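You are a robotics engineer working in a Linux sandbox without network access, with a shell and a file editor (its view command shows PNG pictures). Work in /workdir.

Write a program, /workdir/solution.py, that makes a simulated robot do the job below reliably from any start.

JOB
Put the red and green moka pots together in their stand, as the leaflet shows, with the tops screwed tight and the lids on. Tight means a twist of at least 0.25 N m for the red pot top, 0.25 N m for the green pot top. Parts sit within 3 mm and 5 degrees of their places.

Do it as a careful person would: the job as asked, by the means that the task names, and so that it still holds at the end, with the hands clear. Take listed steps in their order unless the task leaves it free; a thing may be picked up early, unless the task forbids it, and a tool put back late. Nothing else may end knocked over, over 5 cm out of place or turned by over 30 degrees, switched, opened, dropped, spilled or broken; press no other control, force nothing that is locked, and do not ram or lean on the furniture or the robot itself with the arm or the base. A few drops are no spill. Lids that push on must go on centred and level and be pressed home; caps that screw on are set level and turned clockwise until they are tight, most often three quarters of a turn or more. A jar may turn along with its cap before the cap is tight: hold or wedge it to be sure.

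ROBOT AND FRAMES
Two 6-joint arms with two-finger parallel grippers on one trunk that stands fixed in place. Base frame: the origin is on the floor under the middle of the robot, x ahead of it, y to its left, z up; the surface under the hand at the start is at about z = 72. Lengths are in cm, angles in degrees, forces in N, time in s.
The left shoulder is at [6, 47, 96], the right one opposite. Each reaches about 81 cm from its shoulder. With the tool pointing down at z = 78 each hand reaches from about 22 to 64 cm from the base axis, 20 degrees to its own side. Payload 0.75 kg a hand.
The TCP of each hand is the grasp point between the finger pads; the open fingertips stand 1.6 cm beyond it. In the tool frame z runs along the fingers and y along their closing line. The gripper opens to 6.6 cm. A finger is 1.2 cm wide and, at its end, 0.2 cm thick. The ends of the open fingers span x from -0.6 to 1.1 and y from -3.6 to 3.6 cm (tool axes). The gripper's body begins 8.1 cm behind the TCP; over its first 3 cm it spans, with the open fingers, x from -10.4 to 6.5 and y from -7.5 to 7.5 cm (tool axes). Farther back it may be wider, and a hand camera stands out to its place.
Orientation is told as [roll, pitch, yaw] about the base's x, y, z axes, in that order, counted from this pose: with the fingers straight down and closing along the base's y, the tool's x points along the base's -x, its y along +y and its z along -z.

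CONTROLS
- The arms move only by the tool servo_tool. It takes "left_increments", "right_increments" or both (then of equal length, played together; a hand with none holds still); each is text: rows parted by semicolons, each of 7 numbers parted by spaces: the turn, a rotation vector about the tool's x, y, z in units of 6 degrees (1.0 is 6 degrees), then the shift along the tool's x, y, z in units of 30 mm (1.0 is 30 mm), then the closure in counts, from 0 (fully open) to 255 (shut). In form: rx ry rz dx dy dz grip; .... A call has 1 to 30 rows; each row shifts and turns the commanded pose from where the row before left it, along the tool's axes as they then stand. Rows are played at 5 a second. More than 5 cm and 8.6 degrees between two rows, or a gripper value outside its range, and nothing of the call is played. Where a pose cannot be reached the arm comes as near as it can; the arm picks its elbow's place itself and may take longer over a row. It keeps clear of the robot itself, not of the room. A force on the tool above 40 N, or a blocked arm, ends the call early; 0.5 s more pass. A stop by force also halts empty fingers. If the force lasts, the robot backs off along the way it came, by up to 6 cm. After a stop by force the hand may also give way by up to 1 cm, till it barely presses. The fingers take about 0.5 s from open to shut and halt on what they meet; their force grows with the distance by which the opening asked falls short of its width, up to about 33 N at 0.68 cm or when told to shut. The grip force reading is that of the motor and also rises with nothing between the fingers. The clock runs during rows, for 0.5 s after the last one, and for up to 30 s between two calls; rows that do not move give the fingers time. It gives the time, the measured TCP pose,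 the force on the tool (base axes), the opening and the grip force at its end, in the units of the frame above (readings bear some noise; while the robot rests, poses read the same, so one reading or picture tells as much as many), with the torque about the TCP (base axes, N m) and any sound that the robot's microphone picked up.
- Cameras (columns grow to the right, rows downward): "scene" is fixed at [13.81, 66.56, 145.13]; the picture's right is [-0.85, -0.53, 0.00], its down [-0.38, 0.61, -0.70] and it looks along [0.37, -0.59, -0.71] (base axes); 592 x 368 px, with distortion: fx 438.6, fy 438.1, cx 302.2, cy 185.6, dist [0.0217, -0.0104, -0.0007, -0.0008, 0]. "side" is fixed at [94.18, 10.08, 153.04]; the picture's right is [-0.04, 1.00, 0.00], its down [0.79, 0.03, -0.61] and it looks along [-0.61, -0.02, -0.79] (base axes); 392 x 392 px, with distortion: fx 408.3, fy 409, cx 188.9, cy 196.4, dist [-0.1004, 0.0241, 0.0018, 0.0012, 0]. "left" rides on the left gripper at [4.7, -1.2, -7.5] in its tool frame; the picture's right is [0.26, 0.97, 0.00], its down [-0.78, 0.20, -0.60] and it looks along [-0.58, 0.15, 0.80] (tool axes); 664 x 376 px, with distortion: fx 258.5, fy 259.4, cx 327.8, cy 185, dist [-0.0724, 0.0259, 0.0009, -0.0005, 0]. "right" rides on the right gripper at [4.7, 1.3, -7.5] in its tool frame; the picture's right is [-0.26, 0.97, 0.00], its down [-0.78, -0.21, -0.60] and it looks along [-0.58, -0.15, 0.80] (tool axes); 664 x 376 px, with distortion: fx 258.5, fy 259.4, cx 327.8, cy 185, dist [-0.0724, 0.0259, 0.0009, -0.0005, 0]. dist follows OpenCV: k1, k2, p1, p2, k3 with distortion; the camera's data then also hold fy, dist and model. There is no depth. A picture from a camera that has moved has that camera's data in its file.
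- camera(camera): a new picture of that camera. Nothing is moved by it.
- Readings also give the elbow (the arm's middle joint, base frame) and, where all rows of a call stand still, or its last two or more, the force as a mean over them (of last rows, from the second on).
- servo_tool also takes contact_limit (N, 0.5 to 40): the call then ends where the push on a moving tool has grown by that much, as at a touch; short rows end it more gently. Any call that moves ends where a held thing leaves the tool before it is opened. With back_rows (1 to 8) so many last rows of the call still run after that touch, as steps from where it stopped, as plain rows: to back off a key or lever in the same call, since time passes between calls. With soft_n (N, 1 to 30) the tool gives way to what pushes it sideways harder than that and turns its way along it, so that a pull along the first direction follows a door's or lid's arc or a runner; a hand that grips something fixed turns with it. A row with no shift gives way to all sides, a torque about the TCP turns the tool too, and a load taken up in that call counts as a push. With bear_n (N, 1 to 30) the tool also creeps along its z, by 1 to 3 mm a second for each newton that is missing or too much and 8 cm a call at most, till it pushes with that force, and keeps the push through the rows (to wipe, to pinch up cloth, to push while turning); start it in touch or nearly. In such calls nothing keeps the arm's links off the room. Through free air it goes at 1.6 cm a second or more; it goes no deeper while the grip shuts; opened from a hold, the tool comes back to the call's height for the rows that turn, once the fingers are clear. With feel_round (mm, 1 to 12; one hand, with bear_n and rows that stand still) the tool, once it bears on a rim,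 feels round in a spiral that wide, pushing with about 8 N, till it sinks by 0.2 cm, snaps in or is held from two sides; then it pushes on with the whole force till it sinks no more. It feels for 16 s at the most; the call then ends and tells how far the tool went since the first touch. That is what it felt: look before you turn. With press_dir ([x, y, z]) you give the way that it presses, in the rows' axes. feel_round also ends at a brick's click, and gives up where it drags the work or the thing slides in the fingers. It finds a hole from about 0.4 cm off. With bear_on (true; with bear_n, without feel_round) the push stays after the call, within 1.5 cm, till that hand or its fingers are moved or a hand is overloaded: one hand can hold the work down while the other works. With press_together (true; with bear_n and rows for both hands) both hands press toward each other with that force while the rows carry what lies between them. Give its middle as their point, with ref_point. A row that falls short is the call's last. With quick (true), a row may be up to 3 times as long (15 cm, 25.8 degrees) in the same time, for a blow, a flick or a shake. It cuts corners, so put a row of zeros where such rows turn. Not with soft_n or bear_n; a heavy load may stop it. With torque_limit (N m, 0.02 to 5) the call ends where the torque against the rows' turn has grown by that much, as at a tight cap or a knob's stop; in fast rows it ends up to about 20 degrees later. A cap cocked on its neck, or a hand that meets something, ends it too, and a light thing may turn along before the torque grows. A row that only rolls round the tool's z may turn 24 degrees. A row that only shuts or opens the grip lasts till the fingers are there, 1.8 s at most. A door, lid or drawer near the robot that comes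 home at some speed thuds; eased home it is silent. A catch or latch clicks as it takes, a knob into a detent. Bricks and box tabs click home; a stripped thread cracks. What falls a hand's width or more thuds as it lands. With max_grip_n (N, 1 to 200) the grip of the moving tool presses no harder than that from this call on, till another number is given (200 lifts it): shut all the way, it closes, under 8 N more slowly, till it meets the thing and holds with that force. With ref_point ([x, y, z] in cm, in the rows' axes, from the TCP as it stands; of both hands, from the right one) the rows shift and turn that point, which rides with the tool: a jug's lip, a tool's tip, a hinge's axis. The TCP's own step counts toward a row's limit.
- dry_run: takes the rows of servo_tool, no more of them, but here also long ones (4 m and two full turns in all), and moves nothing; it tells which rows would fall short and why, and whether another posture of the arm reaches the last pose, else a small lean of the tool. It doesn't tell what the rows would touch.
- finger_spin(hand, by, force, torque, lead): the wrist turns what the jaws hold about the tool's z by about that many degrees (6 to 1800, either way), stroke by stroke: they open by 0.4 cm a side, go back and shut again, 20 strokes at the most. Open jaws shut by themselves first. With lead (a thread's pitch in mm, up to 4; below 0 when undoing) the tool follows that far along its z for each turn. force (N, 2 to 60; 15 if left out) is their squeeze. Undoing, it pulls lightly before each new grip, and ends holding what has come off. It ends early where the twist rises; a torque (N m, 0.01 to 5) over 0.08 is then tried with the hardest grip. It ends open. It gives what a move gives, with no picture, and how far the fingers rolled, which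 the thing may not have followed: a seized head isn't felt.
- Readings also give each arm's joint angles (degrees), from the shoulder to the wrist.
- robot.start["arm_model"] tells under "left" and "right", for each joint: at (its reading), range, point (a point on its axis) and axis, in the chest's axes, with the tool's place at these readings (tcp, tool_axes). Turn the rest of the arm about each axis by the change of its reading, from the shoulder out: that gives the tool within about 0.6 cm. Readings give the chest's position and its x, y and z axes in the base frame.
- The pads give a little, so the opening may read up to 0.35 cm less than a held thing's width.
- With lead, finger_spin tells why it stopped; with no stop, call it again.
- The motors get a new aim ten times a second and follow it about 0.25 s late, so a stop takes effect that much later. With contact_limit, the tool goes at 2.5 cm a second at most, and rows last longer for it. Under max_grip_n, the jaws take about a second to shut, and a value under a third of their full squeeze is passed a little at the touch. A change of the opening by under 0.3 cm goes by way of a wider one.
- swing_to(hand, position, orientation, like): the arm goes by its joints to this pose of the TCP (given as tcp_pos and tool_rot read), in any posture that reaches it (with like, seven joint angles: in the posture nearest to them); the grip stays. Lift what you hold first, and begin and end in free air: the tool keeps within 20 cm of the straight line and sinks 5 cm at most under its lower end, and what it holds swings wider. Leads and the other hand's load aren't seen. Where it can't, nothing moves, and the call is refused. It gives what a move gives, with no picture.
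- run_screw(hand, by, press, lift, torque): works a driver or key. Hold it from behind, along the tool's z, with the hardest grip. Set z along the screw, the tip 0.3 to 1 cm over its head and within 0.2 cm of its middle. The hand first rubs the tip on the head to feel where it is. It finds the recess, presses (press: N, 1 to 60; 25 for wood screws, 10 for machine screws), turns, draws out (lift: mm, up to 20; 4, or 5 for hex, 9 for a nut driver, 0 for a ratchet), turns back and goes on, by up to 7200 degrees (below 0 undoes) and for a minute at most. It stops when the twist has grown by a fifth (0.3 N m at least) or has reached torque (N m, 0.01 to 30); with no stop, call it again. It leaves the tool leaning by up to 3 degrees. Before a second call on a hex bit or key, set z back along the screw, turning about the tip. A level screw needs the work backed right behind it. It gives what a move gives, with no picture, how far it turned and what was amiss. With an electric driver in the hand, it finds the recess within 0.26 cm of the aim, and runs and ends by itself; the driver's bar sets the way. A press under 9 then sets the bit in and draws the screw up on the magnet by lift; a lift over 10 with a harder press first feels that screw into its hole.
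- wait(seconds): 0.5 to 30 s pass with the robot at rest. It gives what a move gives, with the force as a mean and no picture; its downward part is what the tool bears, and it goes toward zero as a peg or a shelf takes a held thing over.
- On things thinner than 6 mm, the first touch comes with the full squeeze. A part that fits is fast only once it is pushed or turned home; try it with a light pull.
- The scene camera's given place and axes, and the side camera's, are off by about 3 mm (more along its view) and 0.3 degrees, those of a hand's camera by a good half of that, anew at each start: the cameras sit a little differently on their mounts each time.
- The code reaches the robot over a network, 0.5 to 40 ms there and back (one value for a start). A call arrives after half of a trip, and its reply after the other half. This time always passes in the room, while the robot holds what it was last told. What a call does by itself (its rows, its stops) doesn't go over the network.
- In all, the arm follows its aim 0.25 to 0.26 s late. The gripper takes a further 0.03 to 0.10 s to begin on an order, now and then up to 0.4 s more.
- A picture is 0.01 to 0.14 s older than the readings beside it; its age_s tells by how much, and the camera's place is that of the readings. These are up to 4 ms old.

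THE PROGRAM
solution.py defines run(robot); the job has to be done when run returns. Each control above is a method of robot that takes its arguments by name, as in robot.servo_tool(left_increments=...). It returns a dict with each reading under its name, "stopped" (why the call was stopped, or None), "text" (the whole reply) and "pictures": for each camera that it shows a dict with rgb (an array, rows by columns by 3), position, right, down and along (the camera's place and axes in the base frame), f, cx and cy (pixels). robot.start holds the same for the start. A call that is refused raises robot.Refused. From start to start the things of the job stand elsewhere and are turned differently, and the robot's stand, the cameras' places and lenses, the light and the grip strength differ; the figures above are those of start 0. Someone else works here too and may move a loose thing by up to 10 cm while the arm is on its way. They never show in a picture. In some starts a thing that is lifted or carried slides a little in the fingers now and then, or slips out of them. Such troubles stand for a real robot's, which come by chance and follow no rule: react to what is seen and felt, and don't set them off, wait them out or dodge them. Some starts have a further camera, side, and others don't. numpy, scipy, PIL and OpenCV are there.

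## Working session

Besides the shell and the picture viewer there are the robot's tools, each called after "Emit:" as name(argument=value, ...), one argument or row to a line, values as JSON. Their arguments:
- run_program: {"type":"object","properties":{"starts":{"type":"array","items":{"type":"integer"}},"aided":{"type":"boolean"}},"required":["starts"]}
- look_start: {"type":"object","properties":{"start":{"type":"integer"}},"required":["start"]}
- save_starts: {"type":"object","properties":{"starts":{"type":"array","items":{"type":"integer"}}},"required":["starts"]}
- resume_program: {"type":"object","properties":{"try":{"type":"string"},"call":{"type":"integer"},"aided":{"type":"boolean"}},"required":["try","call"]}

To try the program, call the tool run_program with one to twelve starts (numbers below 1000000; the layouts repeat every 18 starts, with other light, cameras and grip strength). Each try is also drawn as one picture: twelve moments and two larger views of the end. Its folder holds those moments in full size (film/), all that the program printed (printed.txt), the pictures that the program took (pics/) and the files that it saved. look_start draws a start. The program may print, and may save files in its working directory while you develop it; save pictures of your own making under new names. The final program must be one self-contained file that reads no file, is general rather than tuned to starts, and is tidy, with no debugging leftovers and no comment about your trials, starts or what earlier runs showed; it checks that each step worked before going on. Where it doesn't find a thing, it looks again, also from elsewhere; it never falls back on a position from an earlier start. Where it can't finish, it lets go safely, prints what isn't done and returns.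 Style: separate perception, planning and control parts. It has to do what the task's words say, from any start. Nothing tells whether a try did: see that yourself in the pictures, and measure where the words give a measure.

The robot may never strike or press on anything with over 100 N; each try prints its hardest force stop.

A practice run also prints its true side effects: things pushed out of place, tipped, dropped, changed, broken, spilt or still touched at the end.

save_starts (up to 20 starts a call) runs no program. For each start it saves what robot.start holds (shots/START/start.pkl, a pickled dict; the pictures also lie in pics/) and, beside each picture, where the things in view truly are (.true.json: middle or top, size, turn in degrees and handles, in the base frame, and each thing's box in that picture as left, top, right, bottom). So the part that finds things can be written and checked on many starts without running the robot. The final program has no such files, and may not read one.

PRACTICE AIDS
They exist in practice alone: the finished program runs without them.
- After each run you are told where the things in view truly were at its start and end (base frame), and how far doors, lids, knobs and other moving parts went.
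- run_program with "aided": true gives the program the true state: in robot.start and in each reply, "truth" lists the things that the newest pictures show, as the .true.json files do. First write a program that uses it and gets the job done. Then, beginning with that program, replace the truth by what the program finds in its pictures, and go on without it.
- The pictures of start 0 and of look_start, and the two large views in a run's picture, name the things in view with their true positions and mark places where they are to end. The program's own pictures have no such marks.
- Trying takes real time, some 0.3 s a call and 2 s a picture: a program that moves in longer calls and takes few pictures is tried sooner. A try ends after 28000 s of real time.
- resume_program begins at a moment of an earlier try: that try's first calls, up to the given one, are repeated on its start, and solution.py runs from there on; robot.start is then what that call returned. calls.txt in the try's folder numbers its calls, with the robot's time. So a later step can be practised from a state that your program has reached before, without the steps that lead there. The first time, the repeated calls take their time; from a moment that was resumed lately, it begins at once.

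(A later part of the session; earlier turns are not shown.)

Emit:
run_program(
  starts=[54,55,56,57,58,59,60,61,62],
  aided=true,
)

```text
start 54: the program ran to its end; ended at 583 s after 511 calls; force stops 1, the hardest at 40 N; side effects: none; picture: runs/027_start54/film.png
truly, at the start (base frame, cm): pot stand middle [44.9, 9.1, 74.4], turned -90.0 degrees; large boiler middle [33.3, 22.7, 76.3], turned -90.0 degrees; large filled funnel middle [57.7, 32.8, 75.9], turned -165.0 degrees; large gasket middle [33.4, 4.5, 73.6], turned -90.0 degrees; large filter plate middle [55.8, 23.1, 74.5], turned -90.0 degrees; red pot lid middle [31.0, 32.5, 74.7], turned -89.0 degrees; small boiler middle [36.0, -4.4, 75.9], turned -176.0 degrees; small filled funnel middle [55.4, -13.8, 75.5], turned 5.0 degrees; small gasket middle [33.3, 13.5, 73.6], turned -90.0 degrees; small filter plate middle [55.9, -4.9, 74.5], turned -90.0 degrees; green pot lid middle [35.3, -14.2, 74.7], turned 120.0 degrees; red pot top middle [45.8, 30.1, 76.9], turned -180.0 degrees; green pot top middle [46.0, -11.9, 76.4], turned -180.0 degrees; walnut divider middle [37.7, -32.5, 73.0], turned -90.0 degrees; moka parts board middle [44.4, 9.1, 73.4], turned -90.0 degrees; walnut divider middle [55.0, -32.5, 73.0], turned -90.0 degrees
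truly, at the end (base frame, cm): pot stand middle [41.0, 8.8, 74.4], turned -91.0 degrees; large boiler middle [33.3, 22.7, 76.3], turned -90.0 degrees; large filled funnel middle [57.7, 32.8, 75.9], turned -165.0 degrees; large gasket middle [33.4, 4.5, 73.6], turned -90.0 degrees; large filter plate middle [55.8, 23.1, 74.5], turned -90.0 degrees; red pot lid middle [31.0, 32.5, 74.7], turned -89.0 degrees; small boiler middle [40.8, 3.0, 77.4], turned 165.0 degrees; small filled funnel middle [40.8, 3.0, 77.9], turned -20.0 degrees; small gasket middle [40.8, 3.0, 80.2], turned 120.0 degrees; small filter plate middle [40.8, 3.1, 81.0], turned -140.0 degrees; green pot lid middle [35.3, -14.2, 74.7], turned 120.0 degrees; red pot top middle [45.8, 30.1, 76.9], turned -180.0 degrees; green pot top middle [39.7, 4.1, 82.0], turned -45.0 degrees; yellow bar cloth middle [35.4, 45.4, 74.1]; walnut divider middle [37.7, -32.5, 73.0], turned -90.0 degrees; red napkin middle [51.1, 44.2, 73.6]
Setback: the fingers met something on their way to the stand
Setback: the stand isn't where it was
Stopped: dev
Both pots are put together.
calls 511 pics 72 t 582.8 real 669

start 55: the program ran to its end; ended at 540 s after 509 calls; force stops 1, the hardest at 40 N; side effects: none; picture: runs/027_start55/film.png
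truly, at the start (base frame, cm): pot stand middle [43.9, 7.4, 74.4], turned -89.0 degrees; large boiler middle [32.2, 20.9, 76.3], turned -89.0 degrees; large filled funnel middle [54.5, -15.8, 75.9], turned 42.0 degrees; large gasket middle [29.8, -1.4, 73.6], turned -141.0 degrees; large filter plate middle [54.7, 21.6, 74.5], turned -89.0 degrees; red pot lid middle [32.1, 30.2, 74.7], turned -89.0 degrees; small boiler middle [31.1, 13.6, 75.9], turned 177.0 degrees; small filled funnel middle [54.8, 12.6, 75.5], turned -89.0 degrees; small gasket middle [54.2, 6.1, 73.6], turned 34.0 degrees; small filter plate middle [55.1, -6.4, 74.5], turned -89.0 degrees; green pot lid middle [32.8, -15.8, 74.7], turned -89.0 degrees; red pot top middle [51.7, 32.7, 76.9], turned -6.0 degrees; green pot top middle [42.5, -9.5, 76.4], turned -22.0 degrees; walnut divider middle [37.7, -32.5, 73.0], turned -90.0 degrees; moka parts board middle [43.4, 7.4, 73.4], turned -89.0 degrees; walnut divider middle [55.0, -32.5, 73.0], turned -90.0 degrees
truly, at the end (base frame, cm): pot stand middle [40.7, 8.2, 74.4], turned -89.0 degrees; large boiler middle [32.2, 21.0, 76.3], turned -89.0 degrees; large filled funnel middle [54.5, -15.8, 75.9], turned 42.0 degrees; large gasket middle [29.8, -1.4, 73.6], turned -141.0 degrees; large filter plate middle [54.7, 21.6, 74.5], turned -89.0 degrees; red pot lid middle [32.1, 30.3, 74.7], turned -89.0 degrees; small boiler middle [40.9, 2.3, 77.4], turned 125.0 degrees; small filled funnel middle [40.9, 2.4, 77.9], turned -172.0 degrees; small gasket middle [40.9, 2.3, 80.2], turned -40.0 degrees; small filter plate middle [41.0, 2.3, 81.0], turned -146.0 degrees; green pot lid middle [32.8, -15.7, 74.7], turned -89.0 degrees; red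 pot top middle [51.7, 32.8, 76.9], turned -6.0 degrees; green pot top middle [41.7, 0.9, 82.0], turned 120.0 degrees; yellow bar cloth middle [35.3, 45.5, 74.1]; walnut divider middle [37.7, -32.5, 73.0], turned -90.0 degrees; red napkin middle [51.1, 44.3, 73.6]
Stopped: dev
Both pots are put together.
calls 509 pics 68 t 539.7 real 638

start 56: the program ran to its end; ended at 490 s after 443 calls; force stops 1, the hardest at 40 N; side effects: none; picture: runs/027_start56/film.png
truly, at the start (base frame, cm): pot stand middle [43.0, -2.2, 74.4], turned 87.0 degrees; large boiler middle [32.6, 12.9, 76.3], turned -91.0 degrees; large filled funnel middle [57.3, -7.9, 75.9], turned 125.0 degrees; large gasket middle [36.6, 21.9, 73.6], turned -100.0 degrees; large filter plate middle [55.1, 13.0, 74.5], turned -91.0 degrees; red pot lid middle [41.7, 14.0, 74.7], turned -177.0 degrees; small boiler middle [31.1, -10.5, 75.9], turned -55.0 degrees; small filled funnel middle [51.7, 0.6, 75.5], turned -69.0 degrees; small gasket middle [30.4, 3.5, 73.6], turned 92.0 degrees; small filter plate middle [54.9, -15.0, 74.5], turned -91.0 degrees; green pot lid middle [30.4, -22.0, 74.7], turned -173.0 degrees; red pot top middle [56.2, 20.6, 76.9], turned 172.0 degrees; green pot top middle [50.5, -24.0, 76.4], turned -17.0 degrees; moka parts board middle [43.5, -0.9, 73.4], turned -91.0 degrees; walnut divider middle [37.7, -42.5, 73.0], turned -90.0 degrees; walnut divider middle [55.0, -42.5, 73.0], turned -90.0 degrees
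truly, at the end (base frame, cm): pot stand middle [40.0, -3.8, 74.4], turned 85.0 degrees; large boiler middle [32.6, 12.9, 76.3], turned -91.0 degrees; large filled funnel middle [57.3, -7.9, 75.9], turned 125.0 degrees; large gasket middle [36.6, 21.9, 73.6], turned -100.0 degrees; large filter plate middle [55.1, 13.0, 74.5], turned -91.0 degrees; red pot lid middle [41.7, 14.0, 74.7], turned -177.0 degrees; small boiler middle [40.7, 2.1, 77.4], turned -36.0 degrees; small filled funnel middle [40.7, 2.1, 77.9], turned -87.0 degrees; small gasket middle [40.7, 2.1, 80.2], turned 118.0 degrees; small filter plate middle [40.7, 2.0, 81.0], turned -83.0 degrees; green pot lid middle [30.4, -22.0, 74.7], turned -173.0 degrees; red pot top middle [56.2, 20.6, 76.9], turned 172.0 degrees; green pot top middle [42.2, 2.5, 82.0], turned -167.0 degrees; walnut divider middle [37.7, -42.5, 73.0], turned -90.0 degrees; yellow bar cloth middle [35.4, 35.4, 74.1]; red napkin middle [51.1, 34.2, 73.6]
Stopped: dev
Both pots are put together.
calls 443 pics 56 t 490.3 real 565

start 57: the program ran to its end; ended at 509 s after 494 calls; force stops 1, the hardest at 40 N; side effects: none; picture: runs/027_start57/film.png
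truly, at the start (base frame, cm): pot stand middle [40.2, 12.5, 74.4], turned -89.0 degrees; large boiler middle [28.4, 26.0, 76.3], turned -89.0 degrees; large filled funnel middle [49.2, 8.0, 75.9], turned 37.0 degrees; large gasket middle [52.1, -8.7, 73.6], turned 132.0 degrees; large filter plate middle [50.9, 26.7, 74.5], turned -89.0 degrees; red pot lid middle [28.2, 35.3, 74.7], turned -89.0 degrees; small boiler middle [27.8, 4.9, 75.9], turned -59.0 degrees; small filled funnel middle [51.1, 17.7, 75.5], turned -89.0 degrees; small gasket middle [27.2, 13.4, 73.6], turned 28.0 degrees; small filter plate middle [51.5, -1.3, 74.5], turned -89.0 degrees; green pot lid middle [29.2, -10.7, 74.7], turned -89.0 degrees; red pot top middle [39.0, 32.2, 76.9], turned 0.0 degrees; green pot top middle [40.7, -5.9, 76.4], turned -116.0 degrees; walnut divider middle [32.7, -27.5, 73.0], turned -90.0 degrees; moka parts board middle [39.7, 12.5, 73.4], turned -89.0 degrees; walnut divider middle [50.0, -27.5, 73.0], turned -90.0 degrees
truly, at the end (base frame, cm): pot stand middle [40.2, 12.6, 74.4], turned -89.0 degrees; large boiler middle [28.4, 26.0, 76.3], turned -89.0 degrees; large filled funnel middle [49.2, 8.0, 75.9], turned 37.0 degrees; large gasket middle [52.1, -8.7, 73.6], turned 132.0 degrees; large filter plate middle [50.9, 26.7, 74.5], turned -89.0 degrees; red pot lid middle [28.2, 35.3, 74.7], turned -89.0 degrees; small boiler middle [40.1, 6.7, 77.4], turned -81.0 degrees; small filled funnel middle [40.1, 6.7, 77.9], turned -148.0 degrees; small gasket middle [40.1, 6.7, 80.2], turned -7.0 degrees; small filter plate middle [40.1, 6.7, 81.0], turned -124.0 degrees; green pot lid middle [29.2, -10.7, 74.7], turned -89.0 degrees; red pot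 top middle [39.0, 32.2, 76.9], turned 0.0 degrees; green pot top middle [39.2, 5.4, 82.0], turned 54.0 degrees; yellow bar cloth middle [30.4, 50.4, 74.1]; red napkin middle [46.1, 49.2, 73.6]; walnut divider middle [32.7, -27.5, 73.0], turned -90.0 degrees
Stopped: dev
Both pots are put together.
calls 494 pics 68 t 508.9 real 581

start 58: the program ran to its end; ended at 502 s after 469 calls; force stops 0; side effects: none; picture: runs/027_start58/film.png
truly, at the start (base frame, cm): pot stand middle [40.5, 12.0, 74.4], turned -90.0 degrees; large boiler middle [26.4, 24.0, 76.3], turned 20.0 degrees; large filled funnel middle [51.5, 7.0, 75.9], turned -90.0 degrees; large gasket middle [29.8, 8.5, 73.6], turned -139.0 degrees; large filter plate middle [51.5, 26.0, 74.5], turned -90.0 degrees; red pot lid middle [26.9, 34.2, 74.7], turned 154.0 degrees; small boiler middle [54.6, -8.4, 75.9], turned 177.0 degrees; small filled funnel middle [51.5, 17.0, 75.5], turned -90.0 degrees; small gasket middle [29.0, 16.5, 73.6], turned -90.0 degrees; small filter plate middle [51.5, -2.0, 74.5], turned -90.0 degrees; green pot lid middle [26.0, -9.7, 74.7], turned 115.0 degrees; red pot top middle [40.3, 30.1, 76.9], turned -13.0 degrees; green pot top middle [37.8, -5.5, 76.4], turned -9.0 degrees; walnut divider middle [32.7, -27.5, 73.0], turned -90.0 degrees; moka parts board middle [40.0, 12.0, 73.4], turned -90.0 degrees; walnut divider middle [50.0, -27.5, 73.0], turned -90.0 degrees
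truly, at the end (base frame, cm): pot stand middle [41.1, 12.9, 74.4], turned -88.0 degrees; large boiler middle [26.4, 24.0, 76.3], turned 20.0 degrees; large filled funnel middle [51.5, 7.0, 75.9], turned -90.0 degrees; large gasket middle [29.4, 8.7, 73.6], turned -150.0 degrees; large filter plate middle [51.5, 26.0, 74.5], turned -90.0 degrees; red pot lid middle [26.9, 34.2, 74.7], turned 154.0 degrees; small boiler middle [36.4, 8.6, 78.1], turned 44.0 degrees; small filled funnel middle [36.0, 8.9, 77.8], turned -48.0 degrees; small gasket middle [34.3, 10.3, 77.2], turned -94.0 degrees; small filter plate middle [33.7, 10.7, 76.8], turned -88.0 degrees; green pot lid middle [26.0, -9.7, 74.7], turned 115.0 degrees; red pot top middle [40.4, 30.1, 76.9], turned -13.0 degrees; green pot top middle [32.2, 10.1, 76.0], turned 60.0 degrees; yellow bar cloth middle [30.3, 50.5, 74.1]; red napkin middle [46.1, 49.3, 73.6]; walnut divider middle [32.7, -27.5, 73.0], turned -90.0 degrees
Stopped: dev
Both pots are put together.
calls 469 pics 71 t 501.5 real 600

start 59: the program ran to its end; ended at 540 s after 515 calls; force stops 0; side effects: none; picture: runs/027_start59/film.png
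truly, at the start (base frame, cm): pot stand middle [45.5, 7.0, 74.4], turned -90.0 degrees; large boiler middle [31.4, 20.1, 76.3], turned 159.0 degrees; large filled funnel middle [55.9, -16.6, 75.9], turned 112.0 degrees; large gasket middle [34.0, 2.5, 73.6], turned -90.0 degrees; large filter plate middle [56.5, 21.0, 74.5], turned -90.0 degrees; red pot lid middle [34.1, 32.3, 74.7], turned 124.0 degrees; small boiler middle [34.0, -6.7, 75.9], turned -90.0 degrees; small filled funnel middle [59.1, 13.6, 75.5], turned 97.0 degrees; small gasket middle [36.1, 9.9, 73.6], turned 104.0 degrees; small filter plate middle [56.5, -7.0, 74.5], turned -90.0 degrees; green pot lid middle [34.0, -16.0, 74.7], turned -90.0 degrees; red pot top middle [51.9, 30.2, 76.9], turned -45.0 degrees; green pot top middle [45.0, -11.7, 76.4], turned 77.0 degrees; walnut divider middle [37.7, -32.5, 73.0], turned -90.0 degrees; walnut divider middle [55.0, -32.5, 73.0], turned -90.0 degrees; moka parts board middle [45.0, 7.0, 73.4], turned -90.0 degrees
truly, at the end (base frame, cm): pot stand middle [43.9, 10.1, 74.4], turned -90.0 degrees; large boiler middle [31.4, 20.1, 76.3], turned 159.0 degrees; large filled funnel middle [55.9, -16.6, 75.9], turned 112.0 degrees; large gasket middle [34.0, 2.5, 73.6], turned -90.0 degrees; large filter plate middle [56.5, 21.0, 74.5], turned -90.0 degrees; red pot lid middle [34.1, 32.3, 74.7], turned 124.0 degrees; small boiler middle [43.9, 4.0, 77.4], turned 115.0 degrees; small filled funnel middle [43.9, 4.0, 77.9], turned -94.0 degrees; small gasket middle [44.0, 4.0, 80.2], turned -116.0 degrees; small filter plate middle [44.1, 4.0, 81.0], turned 108.0 degrees; green pot lid middle [34.0, -16.0, 74.7], turned -90.0 degrees; red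 pot top middle [51.9, 30.2, 76.9], turned -45.0 degrees; green pot top middle [42.7, 3.0, 82.0], turned 42.0 degrees; yellow bar cloth middle [35.3, 45.5, 74.1]; walnut divider middle [37.7, -32.5, 73.0], turned -90.0 degrees; red napkin middle [51.1, 44.3, 73.6]
Stopped: dev
Both pots are put together.
calls 515 pics 73 t 540.1 real 621

start 60: the program ran to its end; ended at 490 s after 449 calls; force stops 1, the hardest at 40 N; side effects: none; picture: runs/027_start60/film.png
truly, at the start (base frame, cm): pot stand middle [43.2, 7.6, 74.4], turned -90.0 degrees; large boiler middle [31.7, 21.3, 76.3], turned -90.0 degrees; large filled funnel middle [45.8, -8.6, 75.9], turned 170.0 degrees; large gasket middle [28.3, 5.4, 73.6], turned 91.0 degrees; large filter plate middle [54.2, 21.6, 74.5], turned -90.0 degrees; red pot lid middle [29.9, 34.2, 74.7], turned 90.0 degrees; small boiler middle [28.0, -6.3, 75.9], turned -180.0 degrees; small filled funnel middle [57.6, 11.9, 75.5], turned -110.0 degrees; small gasket middle [53.6, 32.9, 73.6], turned 151.0 degrees; small filter plate middle [54.2, -6.4, 74.5], turned -90.0 degrees; green pot lid middle [56.2, -13.4, 74.7], turned 37.0 degrees; red pot top middle [44.3, 28.6, 76.9], turned 180.0 degrees; green pot top middle [45.9, -16.9, 76.4], turned 179.0 degrees; moka parts board middle [42.7, 7.6, 73.4], turned -90.0 degrees; walnut divider middle [37.7, -32.5, 73.0], turned -90.0 degrees; walnut divider middle [55.0, -32.5, 73.0], turned -90.0 degrees
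truly, at the end (base frame, cm): pot stand middle [39.8, 8.4, 74.4], turned -90.0 degrees; large boiler middle [31.7, 21.4, 76.3], turned -90.0 degrees; large filled funnel middle [45.8, -8.6, 75.9], turned 170.0 degrees; large gasket middle [28.3, 5.5, 73.6], turned 91.0 degrees; large filter plate middle [54.2, 21.6, 74.5], turned -90.0 degrees; red pot lid middle [29.9, 34.3, 74.7], turned 90.0 degrees; small boiler middle [39.6, 2.4, 77.4], turned 133.0 degrees; small gasket middle [39.6, 2.5, 80.2], turned 53.0 degrees; green pot lid middle [56.2, -13.4, 74.7], turned 37.0 degrees; red pot top middle [44.3, 28.6, 76.9], turned 180.0 degrees; green pot top middle [38.6, 3.7, 82.0], turned -51.0 degrees; yellow bar cloth middle [35.4, 45.4, 74.1]; walnut divider middle [37.7, -32.5, 73.0], turned -90.0 degrees; red napkin middle [51.1, 44.2, 73.6]; walnut divider middle [55.0, -32.5, 73.0], turned -90.0 degrees; cork ring middle [55.0, 64.5, 72.7], turned -90.0 degrees
Stopped: dev
Both pots are put together.
calls 449 pics 66 t 490.4 real 598

start 61: the program ran to its end; ended at 529 s after 486 calls; force stops 0; side effects: none; picture: runs/027_start61/film.png
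truly, at the start (base frame, cm): pot stand middle [44.9, 7.1, 74.4], turned -90.0 degrees; large boiler middle [34.4, 17.2, 76.3], turned 174.0 degrees; large filled funnel middle [53.9, 8.4, 75.9], turned 114.0 degrees; large gasket middle [33.0, 7.9, 73.6], turned 109.0 degrees; large filter plate middle [55.9, 21.1, 74.5], turned -90.0 degrees; red pot lid middle [38.4, 28.6, 74.7], turned 139.0 degrees; small boiler middle [41.4, -9.2, 75.9], turned -177.0 degrees; small filled funnel middle [47.3, 21.7, 75.5], turned 16.0 degrees; small gasket middle [46.7, 30.7, 73.6], turned -179.0 degrees; small filter plate middle [55.9, -6.9, 74.5], turned -90.0 degrees; green pot lid middle [30.9, -12.4, 74.7], turned -108.0 degrees; red pot top middle [56.1, 30.0, 76.9], turned 108.0 degrees; green pot top middle [56.4, -15.4, 76.4], turned -71.0 degrees; walnut divider middle [37.7, -32.5, 73.0], turned -90.0 degrees; moka parts board middle [44.4, 7.1, 73.4], turned -90.0 degrees; walnut divider middle [55.0, -32.5, 73.0], turned -90.0 degrees
truly, at the end (base frame, cm): pot stand middle [42.7, 9.0, 74.4], turned -91.0 degrees; large boiler middle [34.4, 17.3, 76.3], turned 174.0 degrees; large filled funnel middle [53.9, 8.5, 75.9], turned 114.0 degrees; large gasket middle [33.0, 8.0, 73.6], turned 109.0 degrees; large filter plate middle [55.9, 21.2, 74.5], turned -90.0 degrees; red pot lid middle [38.4, 28.7, 74.7], turned 139.0 degrees; small boiler middle [42.5, 3.1, 77.4], turned 120.0 degrees; small filled funnel middle [42.5, 3.1, 77.9], turned -79.0 degrees; small gasket middle [42.5, 3.1, 80.2], turned 69.0 degrees; small filter plate middle [42.4, 3.1, 81.0], turned -169.0 degrees; green pot lid middle [30.9, -12.3, 74.7], turned -108.0 degrees; red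 pot top middle [56.1, 30.1, 76.9], turned 108.0 degrees; green pot top middle [41.2, 4.0, 82.0], turned -34.0 degrees; yellow bar cloth middle [35.3, 45.5, 74.1]; walnut divider middle [37.7, -32.5, 73.0], turned -90.0 degrees; red napkin middle [51.1, 44.3, 73.6]
Stopped: dev
Both pots are put together.
calls 486 pics 72 t 529.4 real 620

start 62: the program ran to its end; ended at 555 s after 431 calls; force stops 0; side effects: none; picture: runs/027_start62/film.png
truly, at the start (base frame, cm): pot stand middle [46.1, 8.0, 74.4], turned -90.0 degrees; large boiler middle [36.1, 19.8, 76.3], turned -71.0 degrees; large filled funnel middle [57.2, 3.0, 75.9], turned -90.0 degrees; large gasket middle [34.7, 3.4, 73.6], turned -90.0 degrees; large filter plate middle [57.1, 22.0, 74.5], turned -90.0 degrees; red pot lid middle [34.9, 28.4, 74.7], turned 3.0 degrees; small boiler middle [31.1, -3.2, 75.9], turned -177.0 degrees; small filled funnel middle [55.1, 10.3, 75.5], turned 139.0 degrees; small gasket middle [36.6, -13.8, 73.6], turned 104.0 degrees; small filter plate middle [57.2, -6.0, 74.5], turned -90.0 degrees; green pot lid middle [58.7, -13.1, 74.7], turned -25.0 degrees; red pot top middle [45.2, 30.9, 76.9], turned 37.0 degrees; green pot top middle [47.3, -13.0, 76.4], turned -180.0 degrees; moka parts board middle [45.6, 8.0, 73.4], turned -90.0 degrees; yellow bar cloth middle [35.4, 45.4, 74.1]; red napkin middle [51.1, 44.2, 73.6]
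truly, at the end (base frame, cm): pot stand middle [44.3, 11.4, 74.4], turned -90.0 degrees; large boiler middle [36.1, 19.8, 76.3], turned -71.0 degrees; large filled funnel middle [57.2, 3.0, 75.9], turned -90.0 degrees; large gasket middle [34.7, 3.4, 73.6], turned -90.0 degrees; large filter plate middle [57.1, 22.0, 74.5], turned -90.0 degrees; red pot lid middle [34.9, 28.4, 74.7], turned 3.0 degrees; small boiler middle [44.4, 5.4, 77.4], turned -161.0 degrees; small filled funnel middle [44.4, 5.5, 78.0], turned 132.0 degrees; small gasket middle [44.4, 5.5, 80.2], turned 138.0 degrees; small filter plate middle [44.4, 5.6, 81.0], turned -74.0 degrees; green pot lid middle [58.7, -13.1, 74.7], turned -25.0 degrees; red pot top middle [45.2, 30.9, 76.9], turned 37.0 degrees; green pot top middle [47.3, -13.0, 76.4], turned -180.0 degrees; yellow bar cloth middle [35.4, 45.4, 74.1]; walnut divider middle [37.7, -32.5, 73.0], turned -90.0 degrees; red napkin middle [51.1, 44.2, 73.6]
Setback: the small plate didn't stay where it was put
Stopped: the small plate can't be found
Both pots are put together.
calls 431 pics 94 t 555.4 real 562
```

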